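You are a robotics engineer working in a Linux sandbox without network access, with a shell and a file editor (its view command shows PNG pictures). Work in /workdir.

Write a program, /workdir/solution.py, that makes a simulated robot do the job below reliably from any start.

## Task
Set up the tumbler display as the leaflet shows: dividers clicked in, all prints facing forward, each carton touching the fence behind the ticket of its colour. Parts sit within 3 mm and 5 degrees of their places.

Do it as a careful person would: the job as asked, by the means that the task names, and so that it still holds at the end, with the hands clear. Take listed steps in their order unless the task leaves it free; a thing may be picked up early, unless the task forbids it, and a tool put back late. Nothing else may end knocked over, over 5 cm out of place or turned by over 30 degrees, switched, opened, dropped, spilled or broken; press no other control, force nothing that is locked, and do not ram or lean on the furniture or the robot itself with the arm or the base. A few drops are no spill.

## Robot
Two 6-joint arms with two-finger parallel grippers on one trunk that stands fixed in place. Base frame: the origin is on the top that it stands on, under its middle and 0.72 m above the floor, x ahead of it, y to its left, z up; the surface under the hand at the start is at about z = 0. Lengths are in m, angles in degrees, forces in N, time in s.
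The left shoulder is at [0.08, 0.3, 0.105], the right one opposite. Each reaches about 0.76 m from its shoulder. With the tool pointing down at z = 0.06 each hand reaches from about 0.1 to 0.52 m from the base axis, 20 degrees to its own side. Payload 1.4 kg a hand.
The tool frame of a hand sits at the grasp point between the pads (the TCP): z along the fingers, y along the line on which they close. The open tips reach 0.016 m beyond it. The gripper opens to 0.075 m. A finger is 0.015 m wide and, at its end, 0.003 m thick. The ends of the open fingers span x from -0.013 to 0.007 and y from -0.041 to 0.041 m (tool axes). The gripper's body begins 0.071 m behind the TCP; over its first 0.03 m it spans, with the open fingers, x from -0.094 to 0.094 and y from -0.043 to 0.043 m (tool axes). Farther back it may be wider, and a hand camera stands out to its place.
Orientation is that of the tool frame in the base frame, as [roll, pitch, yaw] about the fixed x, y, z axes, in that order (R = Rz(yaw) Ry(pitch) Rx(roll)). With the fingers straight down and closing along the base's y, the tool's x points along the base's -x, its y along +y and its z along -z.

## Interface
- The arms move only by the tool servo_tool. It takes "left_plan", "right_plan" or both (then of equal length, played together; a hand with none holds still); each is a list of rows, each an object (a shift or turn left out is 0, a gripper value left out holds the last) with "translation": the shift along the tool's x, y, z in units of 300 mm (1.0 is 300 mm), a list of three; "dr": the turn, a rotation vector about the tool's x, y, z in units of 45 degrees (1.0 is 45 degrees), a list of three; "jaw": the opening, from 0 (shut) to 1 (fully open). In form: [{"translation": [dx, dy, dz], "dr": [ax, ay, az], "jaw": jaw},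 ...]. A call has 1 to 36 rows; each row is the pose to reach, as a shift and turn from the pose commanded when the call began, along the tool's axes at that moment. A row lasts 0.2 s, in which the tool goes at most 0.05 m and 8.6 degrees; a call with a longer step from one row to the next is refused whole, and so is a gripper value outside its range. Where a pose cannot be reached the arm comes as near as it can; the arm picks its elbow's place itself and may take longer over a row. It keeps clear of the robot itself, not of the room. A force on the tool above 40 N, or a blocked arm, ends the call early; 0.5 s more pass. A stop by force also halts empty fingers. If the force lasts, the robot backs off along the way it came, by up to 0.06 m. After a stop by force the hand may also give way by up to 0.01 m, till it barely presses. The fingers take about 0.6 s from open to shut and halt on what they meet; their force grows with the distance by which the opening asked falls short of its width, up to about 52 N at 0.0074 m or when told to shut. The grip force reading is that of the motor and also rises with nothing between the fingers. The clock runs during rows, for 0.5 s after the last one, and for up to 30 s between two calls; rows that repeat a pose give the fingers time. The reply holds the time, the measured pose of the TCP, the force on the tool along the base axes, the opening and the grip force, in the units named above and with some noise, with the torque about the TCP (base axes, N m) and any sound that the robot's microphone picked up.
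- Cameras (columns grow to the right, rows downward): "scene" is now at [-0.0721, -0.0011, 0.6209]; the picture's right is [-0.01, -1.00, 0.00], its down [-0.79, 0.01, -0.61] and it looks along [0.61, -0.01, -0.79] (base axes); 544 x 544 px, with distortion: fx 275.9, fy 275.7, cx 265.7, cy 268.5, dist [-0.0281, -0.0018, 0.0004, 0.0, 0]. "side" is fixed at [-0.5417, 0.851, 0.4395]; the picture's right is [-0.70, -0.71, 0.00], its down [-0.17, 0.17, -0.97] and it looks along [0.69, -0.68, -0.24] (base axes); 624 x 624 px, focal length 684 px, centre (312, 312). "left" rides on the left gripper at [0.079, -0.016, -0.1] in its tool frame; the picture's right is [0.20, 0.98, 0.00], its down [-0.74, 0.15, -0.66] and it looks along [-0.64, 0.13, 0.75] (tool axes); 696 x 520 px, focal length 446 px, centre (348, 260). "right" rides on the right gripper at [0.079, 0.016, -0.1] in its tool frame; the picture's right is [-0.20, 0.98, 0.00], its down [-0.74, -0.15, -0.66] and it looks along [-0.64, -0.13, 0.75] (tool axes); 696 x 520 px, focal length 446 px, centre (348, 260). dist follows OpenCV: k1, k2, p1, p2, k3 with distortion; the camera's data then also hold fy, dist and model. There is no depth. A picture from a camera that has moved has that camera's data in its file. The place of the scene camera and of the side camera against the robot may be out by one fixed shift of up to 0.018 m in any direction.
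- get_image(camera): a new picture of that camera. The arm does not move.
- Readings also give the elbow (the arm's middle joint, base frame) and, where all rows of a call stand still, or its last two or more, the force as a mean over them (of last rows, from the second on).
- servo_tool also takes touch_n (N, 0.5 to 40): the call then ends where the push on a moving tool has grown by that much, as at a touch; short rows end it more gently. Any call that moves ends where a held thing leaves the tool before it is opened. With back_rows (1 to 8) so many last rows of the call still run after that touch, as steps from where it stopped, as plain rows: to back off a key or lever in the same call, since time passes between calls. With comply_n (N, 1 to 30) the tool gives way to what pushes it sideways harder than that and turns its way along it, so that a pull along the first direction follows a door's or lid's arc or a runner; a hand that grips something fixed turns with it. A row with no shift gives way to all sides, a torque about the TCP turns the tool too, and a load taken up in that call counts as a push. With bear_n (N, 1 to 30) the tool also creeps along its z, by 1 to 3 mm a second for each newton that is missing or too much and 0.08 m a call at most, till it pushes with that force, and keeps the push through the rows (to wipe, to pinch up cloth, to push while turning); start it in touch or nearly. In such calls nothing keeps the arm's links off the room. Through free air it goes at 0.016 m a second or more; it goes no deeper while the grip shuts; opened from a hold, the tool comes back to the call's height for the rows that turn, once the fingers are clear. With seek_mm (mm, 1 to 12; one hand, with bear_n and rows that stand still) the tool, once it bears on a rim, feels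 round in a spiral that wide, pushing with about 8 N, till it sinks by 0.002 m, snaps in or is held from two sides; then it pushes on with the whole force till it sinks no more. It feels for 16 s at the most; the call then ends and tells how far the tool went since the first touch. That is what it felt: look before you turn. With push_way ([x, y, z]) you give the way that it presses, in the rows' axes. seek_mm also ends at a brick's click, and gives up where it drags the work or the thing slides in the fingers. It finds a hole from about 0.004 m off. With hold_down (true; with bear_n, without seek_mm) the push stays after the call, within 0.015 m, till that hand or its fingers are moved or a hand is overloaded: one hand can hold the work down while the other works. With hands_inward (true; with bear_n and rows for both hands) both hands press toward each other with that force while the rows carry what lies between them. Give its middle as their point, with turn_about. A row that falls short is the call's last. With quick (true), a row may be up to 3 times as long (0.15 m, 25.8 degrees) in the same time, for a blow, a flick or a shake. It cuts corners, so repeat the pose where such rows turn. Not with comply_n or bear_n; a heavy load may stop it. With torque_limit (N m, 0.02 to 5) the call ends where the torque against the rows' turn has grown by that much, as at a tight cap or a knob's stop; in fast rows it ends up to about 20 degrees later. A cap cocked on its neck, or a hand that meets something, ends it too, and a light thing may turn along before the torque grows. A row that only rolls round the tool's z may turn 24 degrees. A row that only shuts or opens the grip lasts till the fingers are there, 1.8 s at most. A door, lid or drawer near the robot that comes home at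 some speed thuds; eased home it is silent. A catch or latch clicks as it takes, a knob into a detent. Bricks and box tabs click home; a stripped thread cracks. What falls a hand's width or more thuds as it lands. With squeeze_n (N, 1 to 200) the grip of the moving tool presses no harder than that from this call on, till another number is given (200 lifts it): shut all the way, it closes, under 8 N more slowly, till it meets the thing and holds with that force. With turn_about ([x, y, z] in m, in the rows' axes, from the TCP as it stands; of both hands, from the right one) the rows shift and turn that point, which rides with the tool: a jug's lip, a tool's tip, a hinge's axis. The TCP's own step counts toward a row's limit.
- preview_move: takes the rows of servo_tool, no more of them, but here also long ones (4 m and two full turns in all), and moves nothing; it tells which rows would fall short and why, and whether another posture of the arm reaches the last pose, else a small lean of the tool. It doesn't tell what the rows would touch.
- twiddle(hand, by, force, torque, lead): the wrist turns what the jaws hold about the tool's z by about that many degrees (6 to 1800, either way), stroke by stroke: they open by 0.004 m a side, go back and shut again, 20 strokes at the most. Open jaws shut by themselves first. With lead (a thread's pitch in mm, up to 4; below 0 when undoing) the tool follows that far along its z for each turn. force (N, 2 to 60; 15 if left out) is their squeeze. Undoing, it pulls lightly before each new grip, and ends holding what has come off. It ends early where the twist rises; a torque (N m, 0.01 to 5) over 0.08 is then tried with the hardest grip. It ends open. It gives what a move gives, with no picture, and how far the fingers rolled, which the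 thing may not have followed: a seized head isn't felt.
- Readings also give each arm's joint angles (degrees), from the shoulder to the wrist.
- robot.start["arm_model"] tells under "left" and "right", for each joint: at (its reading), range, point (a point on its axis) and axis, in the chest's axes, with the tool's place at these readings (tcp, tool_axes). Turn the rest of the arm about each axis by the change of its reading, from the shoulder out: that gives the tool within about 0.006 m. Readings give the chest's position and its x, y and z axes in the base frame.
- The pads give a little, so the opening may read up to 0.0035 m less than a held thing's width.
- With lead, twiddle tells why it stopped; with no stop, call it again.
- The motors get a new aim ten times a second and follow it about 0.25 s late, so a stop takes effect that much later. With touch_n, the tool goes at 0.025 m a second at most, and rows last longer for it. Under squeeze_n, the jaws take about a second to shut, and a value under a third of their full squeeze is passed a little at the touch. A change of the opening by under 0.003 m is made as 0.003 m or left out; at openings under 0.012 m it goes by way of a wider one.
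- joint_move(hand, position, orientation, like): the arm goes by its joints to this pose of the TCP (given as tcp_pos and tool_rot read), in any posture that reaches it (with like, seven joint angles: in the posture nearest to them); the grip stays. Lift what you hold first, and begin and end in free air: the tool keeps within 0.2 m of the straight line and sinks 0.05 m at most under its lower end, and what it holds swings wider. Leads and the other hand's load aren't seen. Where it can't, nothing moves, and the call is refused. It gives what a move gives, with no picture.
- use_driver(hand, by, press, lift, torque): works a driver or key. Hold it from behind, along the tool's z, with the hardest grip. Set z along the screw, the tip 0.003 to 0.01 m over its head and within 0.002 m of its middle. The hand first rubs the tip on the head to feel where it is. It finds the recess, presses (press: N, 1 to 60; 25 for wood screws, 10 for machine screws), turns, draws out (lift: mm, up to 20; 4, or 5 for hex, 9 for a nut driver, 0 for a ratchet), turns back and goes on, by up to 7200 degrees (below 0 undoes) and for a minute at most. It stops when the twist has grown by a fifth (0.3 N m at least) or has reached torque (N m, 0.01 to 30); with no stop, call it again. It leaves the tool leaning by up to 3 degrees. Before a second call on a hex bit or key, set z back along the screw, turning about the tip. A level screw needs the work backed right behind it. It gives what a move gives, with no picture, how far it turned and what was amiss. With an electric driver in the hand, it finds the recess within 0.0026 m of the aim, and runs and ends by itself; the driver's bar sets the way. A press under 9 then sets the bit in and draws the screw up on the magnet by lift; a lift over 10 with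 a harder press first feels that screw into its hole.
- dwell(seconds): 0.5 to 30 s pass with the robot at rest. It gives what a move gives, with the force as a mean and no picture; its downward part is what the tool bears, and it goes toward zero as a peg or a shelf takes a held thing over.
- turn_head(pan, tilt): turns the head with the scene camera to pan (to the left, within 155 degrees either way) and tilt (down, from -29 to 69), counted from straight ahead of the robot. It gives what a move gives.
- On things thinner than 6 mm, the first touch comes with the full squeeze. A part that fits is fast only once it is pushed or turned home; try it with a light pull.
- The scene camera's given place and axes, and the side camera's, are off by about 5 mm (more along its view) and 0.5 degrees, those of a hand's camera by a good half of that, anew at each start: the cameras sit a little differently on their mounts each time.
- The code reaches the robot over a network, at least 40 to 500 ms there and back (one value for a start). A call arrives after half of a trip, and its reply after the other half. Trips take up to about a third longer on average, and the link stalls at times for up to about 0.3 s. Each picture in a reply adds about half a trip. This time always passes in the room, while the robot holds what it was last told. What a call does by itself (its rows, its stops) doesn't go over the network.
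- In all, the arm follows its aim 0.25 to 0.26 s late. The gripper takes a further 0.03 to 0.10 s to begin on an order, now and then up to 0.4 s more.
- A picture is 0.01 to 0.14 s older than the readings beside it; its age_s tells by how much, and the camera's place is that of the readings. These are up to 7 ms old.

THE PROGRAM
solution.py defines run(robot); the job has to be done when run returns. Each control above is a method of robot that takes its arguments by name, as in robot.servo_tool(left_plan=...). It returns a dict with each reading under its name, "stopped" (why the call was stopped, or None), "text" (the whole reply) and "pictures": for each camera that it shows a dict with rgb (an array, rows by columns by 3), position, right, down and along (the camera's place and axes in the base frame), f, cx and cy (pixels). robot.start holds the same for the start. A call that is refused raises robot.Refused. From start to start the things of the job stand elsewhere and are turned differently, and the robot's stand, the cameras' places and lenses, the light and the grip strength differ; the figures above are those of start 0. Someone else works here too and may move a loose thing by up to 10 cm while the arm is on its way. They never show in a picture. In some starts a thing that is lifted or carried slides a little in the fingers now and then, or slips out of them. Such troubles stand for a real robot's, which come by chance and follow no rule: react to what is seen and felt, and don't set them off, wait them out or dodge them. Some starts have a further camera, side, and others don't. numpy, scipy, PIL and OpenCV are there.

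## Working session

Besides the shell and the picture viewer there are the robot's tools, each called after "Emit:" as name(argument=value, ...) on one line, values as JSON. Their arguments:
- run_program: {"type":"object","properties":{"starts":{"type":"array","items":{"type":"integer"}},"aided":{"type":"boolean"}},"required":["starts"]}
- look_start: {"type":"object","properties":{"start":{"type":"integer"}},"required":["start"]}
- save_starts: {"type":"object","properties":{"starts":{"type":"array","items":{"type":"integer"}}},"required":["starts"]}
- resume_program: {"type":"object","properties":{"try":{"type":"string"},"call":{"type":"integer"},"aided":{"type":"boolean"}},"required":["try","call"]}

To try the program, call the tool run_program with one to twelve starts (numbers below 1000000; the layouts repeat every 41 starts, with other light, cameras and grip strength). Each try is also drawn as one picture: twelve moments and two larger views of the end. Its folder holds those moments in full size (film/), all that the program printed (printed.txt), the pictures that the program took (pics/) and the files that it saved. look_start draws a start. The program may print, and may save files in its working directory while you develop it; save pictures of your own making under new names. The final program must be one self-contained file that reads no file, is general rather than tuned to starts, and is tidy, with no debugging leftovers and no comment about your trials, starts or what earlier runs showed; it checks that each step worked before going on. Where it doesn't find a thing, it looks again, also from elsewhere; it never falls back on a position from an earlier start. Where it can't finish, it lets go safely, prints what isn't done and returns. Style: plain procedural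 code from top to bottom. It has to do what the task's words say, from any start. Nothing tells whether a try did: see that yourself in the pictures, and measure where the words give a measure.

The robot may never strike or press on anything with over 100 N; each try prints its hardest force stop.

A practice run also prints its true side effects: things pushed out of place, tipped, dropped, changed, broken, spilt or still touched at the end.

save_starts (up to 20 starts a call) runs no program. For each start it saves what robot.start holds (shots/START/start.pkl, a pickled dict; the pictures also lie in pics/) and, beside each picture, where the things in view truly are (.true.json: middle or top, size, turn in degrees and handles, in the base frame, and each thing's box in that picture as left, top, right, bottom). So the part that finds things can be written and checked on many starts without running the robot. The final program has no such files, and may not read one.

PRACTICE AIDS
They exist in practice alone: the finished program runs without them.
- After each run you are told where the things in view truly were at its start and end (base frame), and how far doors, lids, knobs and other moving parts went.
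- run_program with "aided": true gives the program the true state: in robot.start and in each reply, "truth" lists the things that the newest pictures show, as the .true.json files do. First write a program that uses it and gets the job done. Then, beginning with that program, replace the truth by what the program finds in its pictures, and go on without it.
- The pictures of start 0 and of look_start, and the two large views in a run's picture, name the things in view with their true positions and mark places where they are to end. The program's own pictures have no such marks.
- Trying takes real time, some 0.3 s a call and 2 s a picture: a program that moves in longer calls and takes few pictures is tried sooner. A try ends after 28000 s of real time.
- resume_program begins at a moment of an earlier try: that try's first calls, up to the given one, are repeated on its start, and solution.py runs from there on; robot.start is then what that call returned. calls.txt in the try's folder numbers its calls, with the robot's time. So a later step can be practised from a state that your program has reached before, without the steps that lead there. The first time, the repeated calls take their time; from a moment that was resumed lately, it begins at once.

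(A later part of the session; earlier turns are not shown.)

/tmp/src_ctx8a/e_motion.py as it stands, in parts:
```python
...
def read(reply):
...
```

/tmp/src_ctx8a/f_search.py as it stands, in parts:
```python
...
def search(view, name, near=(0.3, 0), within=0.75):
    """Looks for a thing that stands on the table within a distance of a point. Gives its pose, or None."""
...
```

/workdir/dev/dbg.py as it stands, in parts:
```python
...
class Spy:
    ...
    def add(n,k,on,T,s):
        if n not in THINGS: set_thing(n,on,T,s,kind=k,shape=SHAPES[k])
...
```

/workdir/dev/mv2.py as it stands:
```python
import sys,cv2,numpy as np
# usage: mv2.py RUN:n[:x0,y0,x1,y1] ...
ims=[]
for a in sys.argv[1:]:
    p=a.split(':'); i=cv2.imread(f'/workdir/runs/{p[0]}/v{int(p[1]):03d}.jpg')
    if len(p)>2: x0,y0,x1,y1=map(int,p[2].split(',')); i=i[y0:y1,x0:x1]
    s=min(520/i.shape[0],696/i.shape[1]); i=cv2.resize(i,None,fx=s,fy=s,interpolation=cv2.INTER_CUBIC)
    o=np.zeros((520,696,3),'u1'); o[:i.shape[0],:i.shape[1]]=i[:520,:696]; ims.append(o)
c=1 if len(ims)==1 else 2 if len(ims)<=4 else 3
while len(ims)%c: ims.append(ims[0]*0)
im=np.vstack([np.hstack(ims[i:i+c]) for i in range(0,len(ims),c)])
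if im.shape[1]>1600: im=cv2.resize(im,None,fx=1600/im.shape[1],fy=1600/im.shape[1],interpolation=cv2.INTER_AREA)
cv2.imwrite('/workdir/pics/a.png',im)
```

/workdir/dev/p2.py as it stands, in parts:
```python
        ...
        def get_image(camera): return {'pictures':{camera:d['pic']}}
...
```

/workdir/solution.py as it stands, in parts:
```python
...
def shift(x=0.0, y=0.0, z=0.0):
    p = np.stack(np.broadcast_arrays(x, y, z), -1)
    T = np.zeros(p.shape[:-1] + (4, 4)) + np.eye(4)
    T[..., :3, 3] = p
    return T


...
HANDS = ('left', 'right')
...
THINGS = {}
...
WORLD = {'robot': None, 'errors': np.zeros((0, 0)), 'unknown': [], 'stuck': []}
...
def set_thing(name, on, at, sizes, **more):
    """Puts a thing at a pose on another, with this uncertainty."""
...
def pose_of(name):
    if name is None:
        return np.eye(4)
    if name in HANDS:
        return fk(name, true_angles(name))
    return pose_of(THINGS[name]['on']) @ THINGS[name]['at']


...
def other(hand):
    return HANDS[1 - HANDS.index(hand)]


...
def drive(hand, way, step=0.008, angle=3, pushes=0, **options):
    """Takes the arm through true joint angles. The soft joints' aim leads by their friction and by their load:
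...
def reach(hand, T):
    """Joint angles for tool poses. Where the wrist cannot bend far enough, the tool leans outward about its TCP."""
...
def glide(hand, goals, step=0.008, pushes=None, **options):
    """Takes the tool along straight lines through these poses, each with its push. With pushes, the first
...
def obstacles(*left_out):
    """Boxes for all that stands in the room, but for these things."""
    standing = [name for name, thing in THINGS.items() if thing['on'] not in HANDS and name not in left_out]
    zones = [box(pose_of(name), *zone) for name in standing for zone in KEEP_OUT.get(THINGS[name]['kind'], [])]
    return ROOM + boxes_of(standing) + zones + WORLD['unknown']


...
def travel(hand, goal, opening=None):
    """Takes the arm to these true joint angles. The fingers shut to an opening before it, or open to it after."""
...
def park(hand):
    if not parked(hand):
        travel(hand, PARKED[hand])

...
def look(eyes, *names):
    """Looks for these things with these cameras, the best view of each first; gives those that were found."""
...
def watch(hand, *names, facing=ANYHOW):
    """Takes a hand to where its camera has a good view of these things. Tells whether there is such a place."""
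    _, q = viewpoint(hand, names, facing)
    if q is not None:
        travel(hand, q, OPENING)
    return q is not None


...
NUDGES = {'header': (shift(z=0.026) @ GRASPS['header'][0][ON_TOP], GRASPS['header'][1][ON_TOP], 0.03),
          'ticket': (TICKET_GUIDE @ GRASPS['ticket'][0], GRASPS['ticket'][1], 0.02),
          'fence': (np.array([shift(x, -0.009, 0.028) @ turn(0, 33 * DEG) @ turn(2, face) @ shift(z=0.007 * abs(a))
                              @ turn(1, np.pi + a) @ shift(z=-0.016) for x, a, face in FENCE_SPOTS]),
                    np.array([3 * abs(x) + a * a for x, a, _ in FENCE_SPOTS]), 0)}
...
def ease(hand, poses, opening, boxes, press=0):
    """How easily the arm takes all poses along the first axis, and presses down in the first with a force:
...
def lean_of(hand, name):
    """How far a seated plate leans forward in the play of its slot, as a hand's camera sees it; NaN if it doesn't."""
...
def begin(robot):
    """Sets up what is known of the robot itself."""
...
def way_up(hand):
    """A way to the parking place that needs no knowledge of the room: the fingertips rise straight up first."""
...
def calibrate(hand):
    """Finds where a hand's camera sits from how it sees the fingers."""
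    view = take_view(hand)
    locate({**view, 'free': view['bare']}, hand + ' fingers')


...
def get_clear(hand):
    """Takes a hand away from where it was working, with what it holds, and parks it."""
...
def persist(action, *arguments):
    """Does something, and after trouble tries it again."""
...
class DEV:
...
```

```bash
cd /workdir; cat > dev/ev.sh <<'E'
grep -n '^PLAN\|^RAISE\|^DONE\|^PUT\|^TURN\|^NUDGE\|^REVIEW\|MOVED\|^DRAG\|  lean\|  ticket\|^The \|^Not' /workdir/runs/$1/out.txt | awk -F: -v a=${2:-0} -v b=${3:-99999} '$1>=a && $1<=b' | sed 's/ @ .* \([a-z_]* [a-z_]*\) call/ @ \1/; s/\(\.[0-9][0-9]\)[0-9]*/\1/g' | cut -c1-${4:-140}
E
bash dev/ev.sh 029_start247 0 130; bash dev/ev.sh 029_start247 800; sed -n 100,160p src/f_search.py
```

```text
52:  ticket ticket 1 blue [0.0 0.0 2.0] [0.46 0.00 0.05 0.00]
53:  ticket ticket 2 yellow [1.0 0.0 0.0] [0.07 0.00 0.00 0.00]
54:  ticket ticket 3 pink [0.0 1.9 0.0] [0.53 0.00 0.05 0.00]
62:DRAG right deck [0.0 72.0 38.0 | -180.0 0.0 0.0] 4 of 4 [324.6 -66.9 0.0 | 0.0 -0.0 -160.3] [324.6 -86.9 0.0 | -0.0 -0.0 -120.3]
91:DRAG right deck [0.0 72.0 38.0 | -180.0 0.0 0.0] 3 of 3 [322.6 -86.5 0.0 | 0.0 0.0 -136.5] [324.6 -86.9 0.0 | -0.0 -0.0 -120.3]
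116:DRAG right deck [0.0 72.0 38.0 | -178.5 0.0 23.5] 7 of 7 [324.5 -82.5 0.0 | 0.0 0.0 -122.8] [324.5 -122.5 0.0 | 0.0 0.0 167.2]
805:  lean fence [4.0]
811:  lean fence [nan]
830:  lean fence [4.2]
832:NUDGE fence left [-33.0 -17.7 41.4 | -147.0 0.0 0.0] 1.0
848:  lean fence [-1.0]
867:  lean fence [3.9]
869:NUDGE fence left [4.0 -18.4 42.5 | -146.0 -5.4 18.3] 1.0
888:  lean fence [4.1]
893:  lean fence [4.1]
898:  lean fence [3.9]
904:  lean fence [2.1]
910:  MOVED ('front fence', 0) [1.1 -52.8 5.0] -> [1.1 -52.8 1.0] v 269
924:  lean fence [1.0]
926:REVIEW fence []
930:PLAN ticket 2 -66 0.74 right [0.0 0.0 34.0 | -173.9 0.0 46.6]
946:    v278 left  ticket 2 ok 0.81/71 z=0.9 [-0.1 0.1 -0.8 | 0.1 -0.0 0.1]
951:    v281 left  ticket 2 ok 0.80/76 z=0.7 [-0.6 -0.1 0.2 | 0.0 0.8 0.1]
976:  lean ticket 2 [nan]
984:    v284 left  ticket 2 ok 0.94/71 z=1.3 [-0.7 -0.1 1.2 | -3.7 0.0 0.1]
995:    v285 left  ticket 2 ok 0.94/71 z=1.2 [-0.2 -0.1 0.3 | -4.6 0.1 0.1]
996:  lean ticket 2 [-4.5]
998:NUDGE ticket 2 left [6.0 -4.8 45.8 | -157.7 -2.0 10.3] 0.92
1001:    v286 left  ticket 2 ok 0.90/71 z=1.3 [-0.4 -0.3 0.1 | -0.5 -0.1 0.1]
1008:    v287 left  ticket 2 ok 0.91/70 z=1.1 [-0.3 -0.2 0.0 | -0.1 -0.0 0.1]
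1020:    v288 left  ticket 2 ok 0.88/40 z=0.9 [0.1 0.1 -0.0 | 3.5 -0.0 0.1]
1021:  lean ticket 2 [3.5]
1028:  MOVED ('yellow price ticket', -2) [-66.9 -75.8 7.0] -> [-66.0 -74.6 1.0] v 288
1030:    v289 left  ticket 2 ok 0.85/36 z=1.2 [0.9 0.3 -0.1 | 0.3 0.0 0.1]
1031:  lean ticket 2 [0.3]
1037:  MOVED ('yellow price ticket', -2) [-66.0 -74.6 1.0] -> [-65.9 -75.6 4.0] v 289
1039:    v290 left  ticket 2 ok 0.95/71 z=1.1 [-0.3 0.0 0.2 | 3.7 -0.3 -0.0]
1050:    v291 left  ticket 2 ok 0.87/71 z=1.9 [1.4 -0.7 1.1 | 3.1 0.2 0.2]
1051:  lean ticket 2 [3.1]
1053:NUDGE ticket 2 left [0.0 -4.8 45.8 | -157.7 -2.0 10.3] 0.92
1056:    v292 left  ticket 2 ok 0.88/71 z=0.8 [-0.2 0.0 0.2 | 0.1 -0.1 -0.1]
1061:    v293 left  ticket 2 ok 0.89/66 z=0.4 [-0.1 -0.0 0.1 | 0.0 -0.0 0.0]
1065:  MOVED ('yellow price ticket', -2) [-65.9 -75.6 4.0] -> [-66.2 -73.6 0.0] v 293
1067:    v294 left  ticket 2 ok 0.91/40 z=0.4 [0.0 0.1 -0.0 | -1.3 -0.0 0.1]
1068:  lean ticket 2 [-1.3]
1075:    v295 left  ticket 2 ok 0.96/71 z=2.2 [1.7 -0.9 2.8 | 2.7 0.4 0.4]
1086:    v296 left  ticket 2 ok 0.84/71 z=0.3 [-0.0 0.0 0.0 | -0.6 -0.1 0.0]
1087:  lean ticket 2 [-0.6]
1089:DONE ticket 2 [-0.0 0.1 0.0 | -0.6 -0.0 0.0]
1095:DRAG right header [37.5 -0.0 160.0 | -176.5 0.0 35.1] 9 of 11 [322.1 -129.0 0.1 | 0.0 0.0 169.9] [342.1 -129.0 0.0 | 0.0 0.0 -80.1]
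1109:  MOVED ('yellow price ticket', -2) [-66.2 -73.6 0.0] -> [-66.4 -77.2 5.0] v 303
1113:  MOVED ('little tumbler carton', -2) [-64.8 -22.8 0.0] -> [-64.9 -19.8 0.0] v 305
1120:  MOVED ('little tumbler carton', -2) [-64.9 -19.8 0.0] -> [-65.1 -17.5 0.0] v 309
1126:DRAG left header [-80.0 0.0 130.0 | 0.0 115.0 0.0] 3 of 3 [337.5 -122.0 0.1 | -0.0 -0.0 -111.2] [342.1 -129.0 0.0 | 0.0 0.0 -80.1]
1134:  MOVED ('little tumbler carton', 2) [66.4 -21.7 0.0] -> [63.9 -22.2 0.0] v 315
1138:  MOVED ('little tumbler carton', -2) [-65.1 -17.5 0.0] -> [-67.5 -14.4 0.0] v 317
1139:  MOVED ('little tumbler carton', 0) [0.3 -22.4 0.0] -> [-2.3 -20.1 0.0] v 317
1140:  MOVED ('lane divider', -3) [-99.2 7.2 0.0] -> [-99.4 9.5 0.0] v 317
1147:  MOVED ('lane divider', -3) [-99.4 9.5 0.0] -> [-99.1 7.3 0.0] v 321
1165:DRAG right header [80.0 0.0 100.0 | -0.0 -145.0 -0.0] 2 of 2 [316.4 -123.6 0.1 | -0.0 -0.0 -88.5] [342.1 -129.0 0.0 | 0.0 0.0 -80.1]
1172:RAISE 1 the header is not where it was @ close_on lose 958
1188:PLAN ticket 3 0 0.52 right [-6.0 0.0 35.4 | 178.5 -0.0 23.5]
1203:    v344 left  ticket 3 ok 0.84/63 z=0.8 [-0.2 -0.1 -1.1 | 0.1 -0.1 -0.1]
1209:    v347 left  ticket 3 ok 0.87/60 z=0.4 [0.1 -0.0 0.2 | 0.1 -0.2 -0.1]
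1229:  lean ticket 3 [-1.2]
1236:  MOVED ('pink price ticket', 0) [0.7 -75.0 0.0] -> [0.7 -76.0 5.0] v 348
1251:  lean ticket 3 [4.1]
1253:NUDGE ticket 3 left [0.0 -4.8 45.8 | 2.2 169.5 32.9] 0.89
1257:    v351 left  ticket 3 ok 0.94/61 z=3.4 [-2.2 -0.0 0.7 | -1.1 -0.3 -0.3]
1264:    v352 left  ticket 3 ok 0.95/47 z=1.0 [-0.2 0.1 0.1 | -0.0 0.0 -0.1]
1274:  MOVED ('pink price ticket', 0) [0.7 -76.0 5.0] -> [-0.3 -75.0 0.0] v 352
1276:    v353 left  ticket 3 ok 0.87/40 z=1.0 [-0.8 0.1 -0.1 | -2.9 0.1 -0.1]
1277:  lean ticket 3 [-2.9]
1285:    v354 left  ticket 3 ok 0.87/39 z=1.0 [0.2 0.1 0.1 | -3.3 0.1 -0.1]
1286:  lean ticket 3 [-3.3]
1294:    v355 left  ticket 3 ok 0.81/40 z=1.0 [0.9 -0.0 0.3 | -1.9 -0.0 -0.1]
1295:  lean ticket 3 [-1.9]
1301:  MOVED ('pink price ticket', 0) [-0.3 -75.0 0.0] -> [-0.3 -77.0 5.0] v 355
1303:    v356 left  ticket 3 ok 0.73/71 z=3.2 [0.9 -2.3 4.8 | 5.6 0.3 -0.1]
1307:    v356 left  ticket 2 MISS 0.39/71 z=1.7 [-0.3 -0.6 1.2 | -0.3 0.1 -0.0]
1317:  lean ticket 3 [4.0]
1319:NUDGE ticket 3 right [0.0 -5.1 46.5 | -158.0 0.0 0.0] 0.89
1334:  lean ticket 3 [1.6]
1354:  lean ticket 3 [4.6]
1356:NUDGE ticket 3 left [0.0 -4.8 45.8 | 2.2 169.5 32.9] 0.89
1360:    v363 left  ticket 3 ok 0.89/71 z=2.9 [-1.9 0.2 0.6 | -1.0 -0.5 -0.2]
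1367:    v364 left  ticket 3 ok 0.90/47 z=0.9 [0.3 0.0 0.1 | -0.1 0.0 -0.0]
1379:    v365 left  ticket 3 ok 0.85/42 z=1.4 [0.7 -0.1 0.1 | -5.1 -0.1 -0.1]
1380:  lean ticket 3 [-5.1]
1387:  MOVED ('pink price ticket', 0) [-0.3 -77.0 5.0] -> [0.7 -75.0 2.0] v 365
1389:    v366 left  ticket 3 ok 0.86/40 z=1.7 [0.9 -0.1 0.3 | -3.8 0.1 -0.1]
1390:  lean ticket 3 [-3.8]
1397:    v367 left  ticket 3 ok 0.85/34 z=1.0 [0.5 0.1 0.2 | 1.4 0.2 -0.0]
1398:  lean ticket 3 [1.3]
1404:  MOVED ('pink price ticket', 0) [0.7 -75.0 2.0] -> [0.7 -77.0 5.0] v 367
1406:    v368 left  ticket 3 ok 0.81/71 z=2.4 [-2.9 -1.3 3.0 | 3.5 -0.7 -0.3]
1410:    v368 left  ticket 2 MISS 0.62/34 z=2.5 [-2.1 -0.4 0.9 | 0.0 -0.4 -0.2]
1418:    v369 left  ticket 3 ok 0.89/57 z=0.7 [0.0 -0.0 0.1 | 3.0 -0.0 0.0]
1419:  lean ticket 3 [3.0]
1421:The ticket 3 may lean in its slot.
1422:DONE ticket 3 [0.0 -0.0 0.0 | 3.0 -0.0 0.0]
1426:PLAN ticket 1 66 0.93 right [0.0 0.0 36.2 | -179.6 0.0 11.8]
1441:    v375 left  ticket 1 ok 0.86/67 z=2.2 [1.1 -1.8 1.6 | 0.1 0.1 -0.2]
1448:    v379 left  ticket 1 ok 0.94/62 z=2.0 [-0.1 -0.8 0.3 | 0.1 -0.4 0.1]
1470:  lean ticket 1 [1.3]
1492:  lean ticket 1 [-5.6]
1494:NUDGE ticket 1 right [0.0 -5.1 46.5 | -158.0 0.0 0.0] 0.89
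1506:  lean ticket 1 [0.8]
1512:  MOVED ('blue price ticket', 2) [66.7 -75.2 2.0] -> [65.7 -76.2 5.0] v 385
1528:  lean ticket 1 [nan]
1534:    v388 left  ticket 1 ok 0.79/65 z=1.1 [-0.0 -0.1 0.1 | 4.1 -0.0 0.1]
1535:  lean ticket 1 [4.1]
1537:NUDGE ticket 1 right [0.0 -5.1 46.5 | -158.0 0.0 0.0] 0.89
1548:  MOVED ('blue price ticket', 2) [65.7 -76.2 5.0] -> [66.7 -75.2 2.0] v 390
1551:  lean ticket 1 [0.7]
1557:  MOVED ('blue price ticket', 2) [66.7 -75.2 2.0] -> [66.7 -76.2 5.0] v 391
1573:  lean ticket 1 [4.2]
1575:NUDGE ticket 1 right [0.0 -4.8 45.8 | -157.7 -2.0 10.3] 0.89
1585:  MOVED ('blue price ticket', 2) [66.7 -76.2 5.0] -> [66.7 -74.2 1.0] v 395
1588:  lean ticket 1 [-1.9]
1609:  lean ticket 1 [3.1]
1611:The ticket 1 may lean in its slot.
1612:DONE ticket 1 [0.3 -0.0 0.0 | 3.1 0.0 0.0]
1654:REVIEW carton ['yellow carton', 'pink carton']
1658:PLAN yellow carton -66 0.83 left [0.0 0.0 103.3 | 0.0 142.5 0.0]
1670:  MOVED ('little tumbler carton', 0) [-2.3 -20.1 0.0] -> [1.6 -21.0 3.0] v 406
1677:  MOVED ('little tumbler carton', 0) [1.6 -21.0 3.0] -> [-1.4 -21.0 0.0] v 410
1734:  MOVED ('front fence', 0) [1.1 -52.8 1.0] -> [-0.9 -53.0 5.0] v 430
1735:  MOVED ('little tumbler carton', -2) [-67.5 -14.4 0.0] -> [-68.4 -23.8 0.0] v 430
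1740:    v431 left  ticket 1 ok 0.75/71 z=0.6 [-0.0 -0.0 0.1 | -0.1 -0.0 -0.1]
1741:    v431 left  ticket 2 ok 0.76/52 z=0.5 [0.0 -0.0 0.1 | -0.2 0.0 -0.1]
1742:    v431 left  ticket 3 ok 0.84/71 z=1.0 [-0.1 0.2 -0.2 | 0.3 -0.1 -0.1]
1745:DONE yellow carton [-2.3 0.6 0.3 | 0.0 0.2 0.0]
1749:PLAN pink carton 0 0.79 left [0.0 0.0 102.8 | 0.0 135.0 0.0]
1814:DONE pink carton [-1.4 1.9 0.1 | 0.1 0.0 0.9]
1856:REVIEW carton []
1877:  lean header [-1.7]
1879:NUDGE header left [-37.5 0.0 186.0 | 0.0 127.5 0.0] 1.0
1903:  lean header [-1.5]
1912:  lean header [-0.2]
1923:    v463 left  ticket 1 MISS 0.00/0 z=0.0 [0.0 0.0 -0.0 | -0.0 0.0 0.0]
1924:    v463 left  ticket 2 MISS 0.60/62 z=0.3 [0.1 -0.1 0.0 | -0.1 -0.0 -0.0]
1925:    v463 left  ticket 3 MISS 0.63/41 z=0.8 [-0.1 0.1 -0.1 | 0.0 0.0 -0.0]
1935:  lean header [0.1]
1937:REVIEW header []
1958:  lean fence [3.5]
1960:NUDGE fence right [-103.0 -18.4 42.5 | -146.0 5.4 -18.3] 1.0
1974:  lean fence [0.9]
1996:  lean fence [2.9]
1998:NUDGE fence right [-99.0 -17.7 41.4 | -147.0 0.0 0.0] 1.0
2009:  lean fence [1.0]
2031:  lean fence [2.7]
2033:REVIEW fence []
2053:  lean ticket 1 [2.7]
2070:    v480 left  ticket 2 ok 0.98/71 z=1.0 [-0.5 -0.3 0.4 | 2.9 0.1 0.0]
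2074:    v480 left  ticket 1 MISS 0.66/31 z=0.8 [-0.2 0.1 -0.1 | -0.0 -0.0 -0.0]
2075:    v480 left  ticket 3 ok 0.86/71 z=1.9 [-0.3 0.2 -0.2 | 0.1 0.0 -0.1]
2083:    v481 left  ticket 2 ok 0.90/71 z=1.0 [-0.0 -0.3 0.4 | 3.5 0.0 -0.1]
2084:  lean ticket 2 [3.6]
2086:NUDGE ticket 2 left [-6.0 -5.1 46.5 | 0.0 176.7 34.3] 0.99
2089:    v482 left  ticket 2 ok 0.92/67 z=1.4 [0.3 -0.1 0.7 | -0.0 0.1 0.0]
2096:    v483 left  ticket 2 ok 0.92/32 z=0.5 [0.0 0.1 0.0 | 0.2 0.0 0.0]
2107:  MOVED ('yellow price ticket', -2) [-66.4 -77.2 5.0] -> [-66.3 -74.9 5.0] v 483
2109:    v484 left  ticket 2 ok 0.87/36 z=2.2 [1.0 -0.3 0.5 | -5.6 0.0 -0.0]
2110:  lean ticket 2 [-5.6]
2118:    v485 left  ticket 2 ok 0.89/36 z=2.3 [1.1 -0.3 0.5 | -5.7 0.1 -0.1]
2119:  lean ticket 2 [-5.6]
2127:    v486 left  ticket 2 ok 0.86/36 z=2.3 [1.1 -0.3 0.5 | -5.5 0.1 -0.0]
2128:  lean ticket 2 [-5.4]
2136:    v487 left  ticket 2 ok 0.88/36 z=2.3 [1.2 -0.2 0.5 | -5.2 0.1 -0.0]
2137:  lean ticket 2 [-5.2]
2144:    v488 left  ticket 2 ok 0.92/71 z=0.9 [0.8 -0.3 0.5 | 1.4 0.2 0.1]
2148:    v488 left  ticket 1 ok 0.74/71 z=0.8 [0.2 -0.1 0.2 | 0.0 -0.0 -0.0]
2149:    v488 left  ticket 3 ok 0.91/61 z=0.6 [-0.1 0.0 0.0 | 0.0 -0.0 -0.0]
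2159:  lean ticket 2 [2.4]
2180:  lean ticket 3 [3.9]
2182:NUDGE ticket 3 right [0.0 -4.5 45.1 | -156.8 -4.0 20.6] 0.98
2200:  lean ticket 3 [0.9]
2206:  MOVED ('pink price ticket', 0) [0.7 -77.0 5.0] -> [0.7 -75.0 0.0] v 494
2222:  lean ticket 3 [-1.2]
2224:REVIEW ticket []
2264:REVIEW carton []
2265:The display is set up.
            uv = project(view, at)
            seen = (at[:, 2] < pixel(view['free'], uv)) & ~hidden(points, inv(seen_as)[:3, 3], boxes)
            share *= ((pixel(mask, uv[seen]).sum() + 0.3) / (seen.sum() + 1.5)) ** (1 / len(marks))
        return share

    poses = [T for T in guesses(view, model, marks, near, within) if gap(carry(T, model['points'][::9]), 0, others) > -0.015]
    for T in sorted(poses, key=rating, reverse=True)[:6]:
        spread = np.diag([8 * MM, 8 * MM, 3 * MM, 1 * DEG, 1 * DEG, 7 * DEG])
        z, _, share, seen = fit(view, model, inv(camera) @ T, spread, own + [(to_box @ T, half) for to_box, half in others])
        T = T @ nudge(spread @ z)
        found.append((rating(T, share * seen / (seen + 10)), place(*T[:2, 3], yaw_of(T))))
    found.sort(key=lambda pair: -pair[0])
    DEV.found = found  #D
    return found[0][1] if found and found[0][0] > 0.35 else None


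def visible(view, points):
    """Which of these points (base frame) the camera sees."""
    camera = pose_of(view['camera'])
    at = carry(inv(camera), points)
    return (at[:, 2] > 0.02) & (at[:, 2] < pixel(view['free'], project(view, at))) & ~hidden(points, camera[:3, 3], boxes_of(THINGS))


def shown(view, points):
    """The pixels of those of these points that the camera sees."""
    return project(view, carry(inv(pose_of(view['camera'])), points[visible(view, points)]))


def read_print(view, name):
    """Adds what a view shows of a carton or a ticket to the votes for which of its four sides is the front.
    A carton has a pale oval in front and a bar code at the back; a ticket has a dark price in front, and a colour."""
    thing = THINGS[name]
    for side in range(0, 4, 1 if thing['kind'] == 'carton' else 2):
        face = pose_of(name) @ turn(2, side * 90 * DEG) @ shift(y=-(SIZE[thing['kind']][1] / 2 + 0.2) * MM)
        eye = (inv(face) @ pose_of(view['camera']))[:3, 3]
        if -eye[1] < 0.25 * norm(eye):
            continue
        if thing['kind'] == 'ticket':
            uv = shown(view, carry(face, spots(range(-18, 19, 2), [0], range(17, 34, 2))))
            if len(uv) > 100:
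                thing['paints'] += [pixel(painted(view, [paint]), uv).mean() for paint in LANES]
                dark, light = np.percentile(pixel(view['rgb'], uv).sum(1), (8, 75))
                thing['votes'][side] += (0.8 - dark / light) * (np.ptp(uv, axis=0).min() > 14)
            continue
        tints = [np.log(pixel(view['rgb'], shown(view, carry(face, spots(xs, [0], zs)))) + 8) for xs, zs in
                 (((-20, -14, 14, 20), (96, 101, 118)), ((-18, 18), (45, 52, 59, 66)), ((-15, -5, 5, 15), (13, 17)))]
        plain, oval, bars = (tint - tint.mean(1, keepdims=True) for tint in tints)
        for front, patch in ((side, oval), ((side + 2) % 4, bars)):
            if len(plain) > 2 and len(patch) > 2:
                paint = np.median(plain, 0)
                thing['votes'][front] += (np.clip(1 - patch @ paint / (paint @ paint), 0, 0.8).mean() - 0.3) * len(patch) / 8


def face_front(name):
    """Turns a carton's or a ticket's frame to its front, as the votes stand. Tells whether they are clear."""
    thing = THINGS[name]
    front = thing['votes'].argmax()
    if front:
        displace(name, (0, 0, 0, 0, 0, front * 90 * DEG), ON_TABLE if thing['kind'] == 'carton' else IN_SLOT)
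        thing['votes'] = np.roll(thing['votes'], -front)
    return thing['votes'][0] > thing['votes'][1:].max() + 0.3
```

```bash
cd /workdir; cat > dev/ln.py <<'E'
import sys,re,glob
rows={}
for d in sorted(glob.glob(f'/workdir/runs/{sys.argv[1]}_*')):
    L=open(d+'/out.txt').read().splitlines(); mode=''
    for n,l in enumerate(L):
        if 'settle' in l: mode='near'
        if 'travel' in l: mode='view'
        m=re.match(r'  lean (\w+).* \[(.*)\]',l)
        if m and 'TRUE' in L[n+1]:
            t=re.search(r'deck \[(.*?)\].*tilt (\d+)',L[n+1]); v=re.search(r' v(\d+) ',L[n-1])
            rows.setdefault((m[1],mode,min(int(t[2]),5)),[]).append(m[2]+(f'({d[-3:]}:{v[1]})' if len(sys.argv)>2 and v and not abs(abs(float(m[2]))-int(t[2]))<2.2 else ''))
for k in sorted(rows): print(k,' '.join(rows[k]))
E
python3 dev/ln.py 029 v
```

```text
('fence', 'near', 3) 2.1 1.3
('fence', 'near', 5) 4.0 4.0 nan(247:256) -1.0(247:261) 4.1 4.1 3.9 0.9(247:469) 1.0(247:474) 2.9 2.6(254:194) 2.0(254:195) 1.9(255:284) nan(255:290) 2.1(255:295) 2.0(256:301) 1.7(256:306) nan(256:387)
('fence', 'view', 1) 1.0
('fence', 'view', 3) 1.5
('fence', 'view', 5) 3.8 4.2 3.9 3.5 2.9 2.7(247:476) 3.4 1.4(254:197) 3.9 4.5 3.5 2.5(255:300) 3.2 3.1 2.8(256:308) 3.0 1.9(256:389)
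('header', 'near', 0) -0.2
('header', 'near', 1) -1.5
('header', 'view', 0) 0.1 -0.3
('header', 'view', 1) -1.7
('header', 'view', 2) 0.9
('ticket', 'near', 0) -1.3 -1.2 -2.9(247:353) -1.5 -3.1(256:338) -3.1(256:339)
('ticket', 'near', 1) 0.3 -3.3(247:354) -1.9 -1.9 -0.1 -0.9 -1.5
('ticket', 'near', 2) -3.8 1.3 0.8 0.7 -0.6 0.6 0.8 -0.3 -0.9 -1.2 0.2 -0.8 0.8 nan(256:406)
('ticket', 'near', 3) 0.9 1.2 2.0 -0.2(256:320)
('ticket', 'near', 4) 1.6(247:360) -5.1 1.3(247:367) 1.4(254:247) 0.5(256:355)
('ticket', 'near', 5) nan(247:283) 3.5 -5.6 -5.6 -5.4 -5.2 nan(254:209) 3.7 3.0 2.9 3.3 nan(256:374)
('ticket', 'view', 0) -0.6 -5.6(247:382) -1.2 -1.2 -1.1 -0.2 -0.1 -0.9
('ticket', 'view', 1) 4.7(254:224)
('ticket', 'view', 2) -2.4 -2.4 -2.8 -2.3
('ticket', 'view', 3) 3.1 2.7 2.4
('ticket', 'view', 4) 3.1 2.8
('ticket', 'view', 5) -4.5 4.1 4.0 4.6 3.0 nan(247:387) 4.1 4.2 3.6 3.9 4.0 -0.3(254:249) -4.8 4.2 3.3 4.4 3.5 2.5(256:327) 3.4 3.5 3.4 3.6 4.3 4.1 3.9
```

```bash
cd /workdir; python3 dev/mv2.py 029_start247:469 029_start254:197 029_start256:389 029_start254:249; grep -h 'END.*\(ticket\|fence\|head\)' runs/029_start254/out.txt; bash dev/ev.sh 029_start254 560 | grep -v '    v[0-9]' | head -50
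```

```text
END front fence [-0.8 -53.1 25.0] tilt 3 yaw 0
END header board [-0.1 70.1 102.0] tilt 2 yaw 0
END yellow price ticket [-66.2 -75.0 26.0] tilt 0 yaw 0
END pink price ticket [-0.3 -75.1 26.0] tilt 0 yaw 0
END blue price ticket [64.9 -75.9 26.0] tilt 0 yaw 0
568:PLAN blue carton 66 0.94 right [0.0 0.0 104.7 | -176.5 0.0 35.1]
620:DONE blue carton [-1.7 -0.2 -0.1 | -0.3 0.3 -0.2]
654:REVIEW carton []
672:  lean fence [3.4]
674:NUDGE fence left [0.0 -17.7 41.4 | -147.0 0.0 0.0] 1.0
690:  lean fence [2.9]
695:  lean fence [2.6]
703:  lean fence [2.0]
722:  lean fence [1.4]
724:REVIEW fence []
728:PLAN ticket 2 -66 0.83 right [0.0 0.0 34.7 | -176.5 0.0 35.1]
770:  lean ticket 2 [nan]
777:  MOVED ('yellow price ticket', -2) [-66.1 -76.4 6.0] -> [-66.2 -73.6 2.0] v 209
791:  lean ticket 2 [-2.4]
793:DONE ticket 2 [0.6 -0.1 0.1 | -2.4 0.0 -0.1]
797:PLAN ticket 3 0 0.77 right [0.0 0.0 35.4 | -178.5 0.0 23.5]
840:  lean ticket 3 [-0.6]
861:  lean ticket 3 [4.7]
863:NUDGE ticket 3 left [0.0 -4.8 45.8 | -157.7 -2.0 10.3] 0.87
872:  MOVED ('pink price ticket', 0) [-0.3 -75.1 2.0] -> [-1.0 -75.8 5.0] v 226
875:  lean ticket 3 [3.7]
882:  MOVED ('pink price ticket', 0) [-1.0 -75.8 5.0] -> [-0.3 -75.1 1.0] v 227
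885:  lean ticket 3 [-0.1]
905:  lean ticket 3 [-1.2]
907:DONE ticket 3 [0.4 0.0 0.0 | -1.2 0.0 -0.0]
911:PLAN ticket 1 66 0.91 right [0.0 0.0 35.4 | -178.5 0.0 23.5]
950:  lean ticket 1 [1.2]
972:  lean ticket 1 [4.0]
974:NUDGE ticket 1 left [0.0 -4.0 43.7 | 7.7 -147.6 -28.7] 1.0
994:  lean ticket 1 [3.0]
1003:  lean ticket 1 [1.4]
1024:  lean ticket 1 [-0.3]
1026:DONE ticket 1 [-0.5 -0.1 0.1 | -0.3 -0.1 0.0]
1068:REVIEW carton []
1090:  lean header [0.9]
1092:REVIEW header []
1107:NUDGE fence left [-103.0 -18.4 42.5 | -146.0 5.4 -18.3] 1.0
1120:  lean fence [1.3]
1142:  lean fence [1.5]
1144:REVIEW fence []
1164:  lean ticket 1 [-4.8]
1166:NUDGE ticket 1 left [0.0 -5.1 46.5 | 0.0 176.7 34.3] 1.0
1180:  lean ticket 1 [2.9]
1184:  MOVED ('blue price ticket', 2) [64.9 -75.9 3.0] -> [64.9 -75.9 0.0] v 266
1187:  lean ticket 1 [-1.5]
1208:  lean ticket 1 [-1.1]
1229:  lean ticket 2 [-0.2]
1250:  lean ticket 3 [-0.1]
1252:REVIEW ticket []
1292:REVIEW carton []
```

View /workdir/pics/a.png

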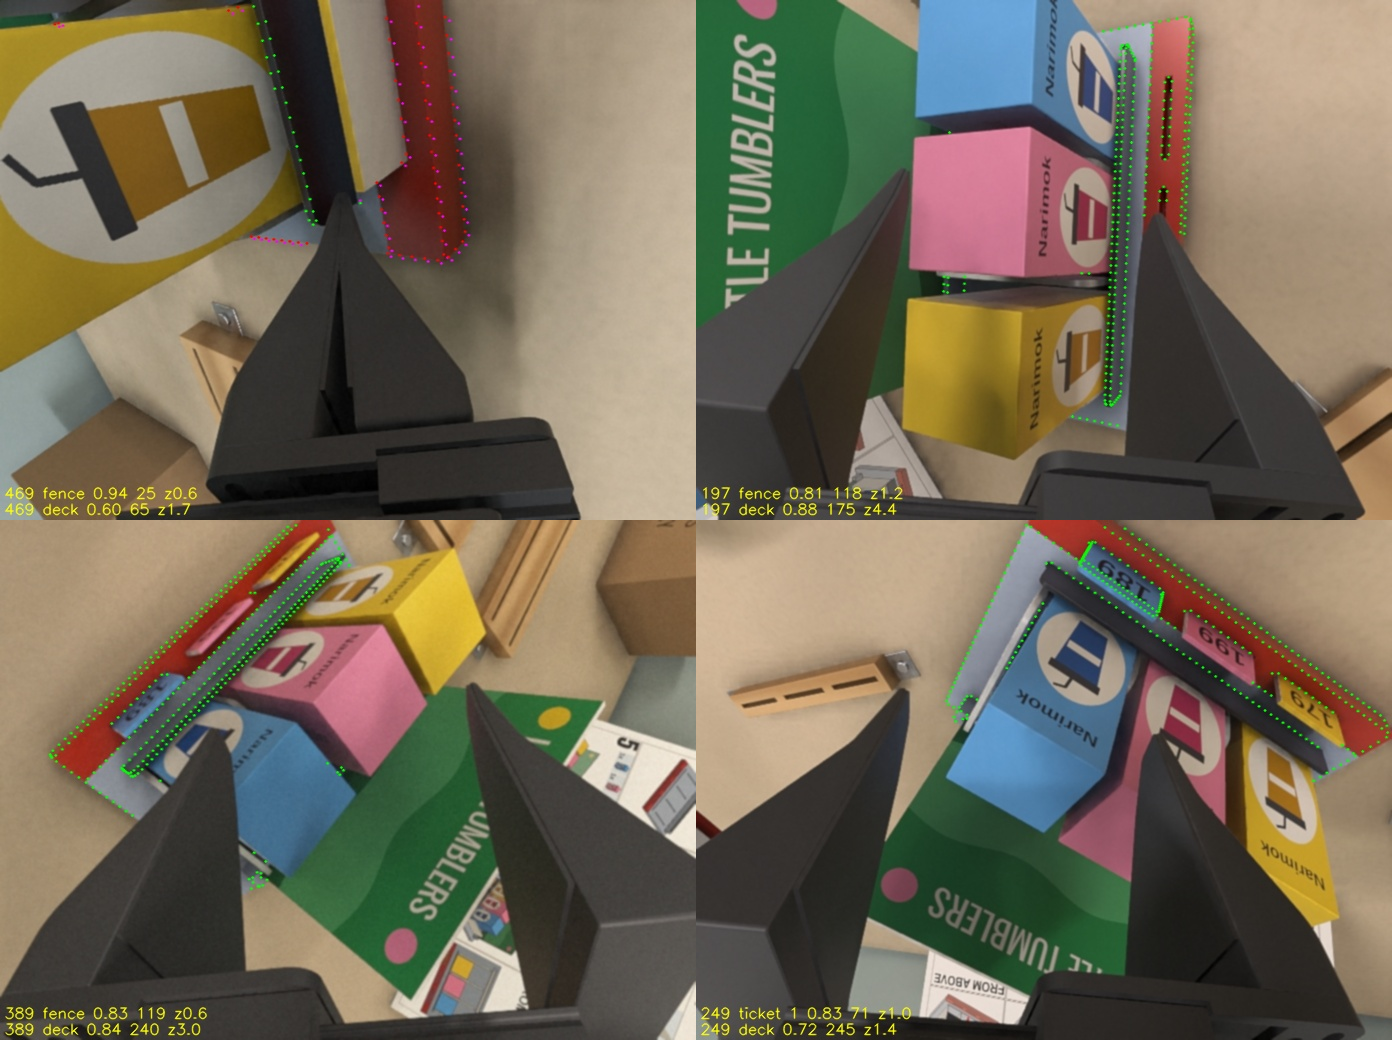

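```bash
cd /workdir; ls runs/029_start254/pics | tail -3; python3 -c "
import json;d=json.load(open('runs/029_start254/pics/'+sorted(__import__('os').listdir('runs/029_start254/pics'))[-2]));print(list(d))"; for s in 254 256 247; do echo == $s; grep -h 'TRUE \(fence\|ticket\)' runs/029_start$s/out.txt | awk '{ if ($2=="fence") {n="F"; y=$6; z=$7} else {n="T"$3; y=$7; z=$8}; for(i=1;i<=NF;i++) if($i=="tilt") t=$(i+1); if (z+0<27) printf "%s:%s/t%s ", n,y,t}'; echo; done
```

```text
967_left.png
969_scene.json
969_scene.png
['position', 'right', 'down', 'along', 'f', 'cx', 'cy', 'fy', 'dist', 'model', 'age_s']
== 254
F:-51.7/t0 F:-53.1/t5 F:-53.1/t5 F:-53.1/t5 F:-53.1/t5 F:-53.1/t5 F:-53.1/t5 F:-53.1/t5 T2:-73.6/t2 T2:-73.6/t2 T3:-75.1/t2 T3:-75.1/t1 T3:-75.1/t1 T3:-75.8/t5 T3:-75.1/t1 T3:-75.1/t0 T3:-75.1/t0 T1:-75.9/t3 T1:-76.6/t5 T1:-76.6/t5 T1:-77.3/t5 T1:-75.9/t4 T1:-74.5/t5 T1:-74.5/t5 F:-53.1/t3 F:-53.1/t3 F:-53.1/t3 F:-53.1/t3 T1:-74.5/t5 T1:-74.5/t5 T1:-76.6/t5 T1:-75.9/t0 T1:-75.9/t0 T1:-75.9/t0 T2:-75.0/t0 T2:-75.0/t0 T3:-75.1/t0 T3:-75.1/t0 
== 256
F:-51.9/t0 F:-52.9/t5 F:-52.9/t5 F:-52.9/t5 F:-52.9/t5 F:-52.9/t5 F:-52.9/t5 F:-52.9/t5 F:-52.9/t5 T2:-75.6/t3 T2:-76.5/t5 T2:-76.5/t5 T2:-75.8/t2 T2:-76.8/t5 T2:-76.8/t5 T3:-75.4/t0 T3:-75.4/t0 T3:-75.4/t2 T3:-76.7/t5 T3:-76.7/t5 T3:-75.4/t2 T3:-76.4/t5 T3:-76.4/t5 T3:-75.4/t2 T3:-76.4/t5 T3:-76.4/t5 T3:-75.4/t4 T3:-75.4/t5 T3:-75.4/t5 T1:-74.6/t2 T1:-75.5/t5 T1:-75.5/t5 T1:-75.3/t5 T1:-73.4/t2 T1:-73.4/t2 F:-52.9/t5 F:-52.9/t5 F:-52.9/t5 F:-52.9/t5 F:-52.9/t5 T1:-73.4/t2 T1:-73.4/t2 T2:-75.8/t5 T2:-75.8/t5 T2:-74.9/t1 T2:-75.8/t4 T2:-75.8/t4 T3:-75.4/t5 T3:-75.4/t5 T3:-74.5/t0 T3:-74.5/t0 
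== 247
F:-52.8/t5 F:-52.8/t5 F:-52.8/t5 F:-52.8/t5 F:-52.8/t5 F:-52.8/t5 F:-52.8/t5 F:-52.8/t5 F:-52.8/t5 F:-52.8/t5 F:-52.8/t5 F:-52.8/t5 F:-52.8/t5 F:-52.8/t5 F:-52.8/t3 F:-52.8/t1 F:-52.8/t1 T2:-73.8/t5 T2:-73.8/t5 T2:-75.8/t5 T2:-74.6/t1 T2:-75.6/t4 T2:-75.6/t4 T2:-73.6/t0 T2:-74.6/t0 T2:-74.6/t0 T3:-75.0/t0 T3:-76.0/t5 T3:-76.0/t5 T3:-75.0/t0 T3:-75.0/t1 T3:-75.0/t1 T3:-77.0/t5 T3:-77.0/t5 T3:-76.0/t4 T3:-77.0/t5 T3:-77.0/t5 T3:-75.0/t4 T3:-75.0/t2 T3:-76.0/t4 T3:-77.0/t5 T3:-77.0/t5 T1:-75.2/t2 T1:-75.2/t0 T1:-75.2/t0 T1:-75.2/t2 T1:-76.2/t5 T1:-76.2/t5 T1:-76.2/t5 T1:-75.2/t2 T1:-76.2/t5 T1:-76.2/t5 T1:-74.2/t1 T1:-76.2/t3 T1:-76.2/t3 F:-53.0/t5 F:-53.0/t5 F:-53.0/t5 F:-53.0/t5 F:-53.0/t5 F:-53.0/t5 F:-53.0/t5 F:-53.0/t5 T1:-76.2/t3 T1:-76.2/t3 T2:-76.9/t5 T2:-76.9/t5 T2:-74.9/t5 T2:-74.9/t5 T2:-74.9/t5 T2:-74.9/t5 T2:-76.9/t3 T2:-76.9/t3 T3:-77.0/t5 T3:-77.0/t5 T3:-76.0/t3 T3:-75.0/t0 T3:-75.0/t0 
```

```bash
cd /workdir; python3 -c "
import json
d=json.load(open('shots/0/pics/000_scene.true.json'))
for x in (d if isinstance(d,list) else d.get('things',d)):
    if any(k in str(x) for k in ('yellow price','fence','deck')): print(x)
"; cat > dev/lean_stat.py <<'E'
import re,glob,numpy as np
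S={}
for f in sorted(glob.glob('/workdir/runs/02[3-9]*/out.txt')):
    for l in open(f):
        m=re.match(r'(?:  TRUE|END) (.*?)(?: in deck)? \[(.*?)\].*tilt (\d+)',l)
        if not m: continue
        x,y,z=map(float,m[2].split()); t=int(m[3])
        for k,y0,z0,tt in (('fence',-52,25,5),('ticket',-75,26,5),('header',72,102,2)):
            if k in m[1] and z==z0 and abs(y-y0)<4 and t in (tt,0): S.setdefault((k,t,np.sign(y-y0) if t else 0),set()).add((f,round(x/20),round(y-y0,1)))
for k,v in sorted(S.items()): a=np.array([e[2] for e in v]); print(k,len(a),a.mean().round(2),a.std().round(2),(a.std()/len(a)**.5).round(2))
E
python3 dev/lean_stat.py
```

```text
{'name': 'display deck', 'centre': [0.279, 0.031, 0.019], 'size': [0.25, 0.172, 0.038], 'yaw': -168.0, 'tilt': 0, 'foot_top_z': [0.0, 0.038], 'box': [207, 259, 293, 362]}
{'name': 'front fence', 'centre': [0.438, 0.3, 0.023], 'size': [0.21, 0.003, 0.036], 'yaw': -90.0, 'tilt': 0, 'foot_top_z': [0.005, 0.041], 'box': [114, 250, 190, 256]}
{'name': 'yellow price ticket', 'centre': [0.27, -0.28, 0.024], 'size': [0.048, 0.003, 0.038], 'yaw': -90.0, 'tilt': 0, 'foot_top_z': [0.005, 0.043], 'box': [362, 299, 385, 306]}
('fence', 0, 0) 17 0.04 0.38 0.09
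('fence', 5, np.float64(-1.0)) 21 -1.12 0.39 0.09
('fence', 5, np.float64(1.0)) 4 0.65 0.21 0.1
('header', 0, 0) 12 0.06 0.62 0.18
('header', 2, np.float64(-1.0)) 7 -2.29 0.38 0.14
('header', 2, np.float64(1.0)) 12 2.12 0.4 0.12
('ticket', 0, 0) 23 0.14 0.55 0.11
('ticket', 5, np.float64(-1.0)) 35 -1.15 0.52 0.09
('ticket', 5, np.float64(1.0)) 16 1.0 0.42 0.1
```

```bash
cd /workdir/dev; cat build.py; cat > exp1.py <<'E'

def straighten(name): return True
def run2(robot):
    begin(robot)
    for hand in HANDS:
        drive(hand, way_up(hand), 0.025, 7)
        calibrate(hand)
    persist(get_to_know)
    persist(do_step, [('ticket', 0)])
    name=[n for n,t in THINGS.items() if t.get('done')][0]
    guides, dislike, opening = NUDGES['ticket']
    set_thing('place','deck',THINGS[name]['home'],[0]*6)
    tools = pose_of('place') @ guides
    eases = np.array([ease(hand, np.stack([tools, shift(z=0.03) @ tools]), opening, obstacles(name)) for hand in HANDS])
    k, chosen = np.unravel_index(np.where(eases > 0, eases-.5*dislike, -9).argmax(), eases.shape)
    hand, guide = HANDS[k], guides[chosen]; eye=other(hand)
    out=[]
    for rep in range(2):
        park(eye)
        travel(hand, reach(hand, pose_of('place') @ shift(z=0.04) @ guide), 0.016)
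        look([hand],'deck',name)
        watch(eye,name,'deck',facing=(0,0.3))
        for y in (0.011,-0.011,0.011,-0.011):
            look([hand],'deck',name)
            glide(hand,[pose_of('place')@shift(0,a,z)@guide for a,z in ((0,0.02),(0,-0.003),(y,-0.003),(0,-0.003),(0,0.04))],0.003)
            WORLD['robot'].dwell(seconds=1)
            r=WORLD['robot'].get_image(camera=eye)
            DEV.check(name)
            lean_of(eye,name)
            out.append((rep,y,r['pictures'][eye],inv(pose_of(eye+' camera'))@pose_of('deck')@THINGS[name]['home']))
        pickle.dump(out,open('exp.pkl','wb'))
    for hand in HANDS: get_clear(hand)
E
python3 build.py; cat exp1.py >> ../solution.py
```

```text
import glob,sys,re
src=''.join(open(n).read()+'\n' for n in sorted(glob.glob('/workdir/src/[a-z]_*.py')))
args=sys.argv[1:]
if args==['final']:
    src=''.join(l for l in src.splitlines(True) if not l.rstrip().endswith('#D'))
    src=re.sub(r'\n+(# -----)',r'\n\n\n\1',src); src=re.sub(r'\n{2,}(def |class )',r'\n\n\n\1',src).rstrip()+'\n'
else:
    src+='\nrun2=run\n'+open('/workdir/dev/dbg.py').read()+''.join(open(a).read() for a in args)
open('/workdir/solution.py','w').write(src)
compile(src,'solution.py','exec')
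```

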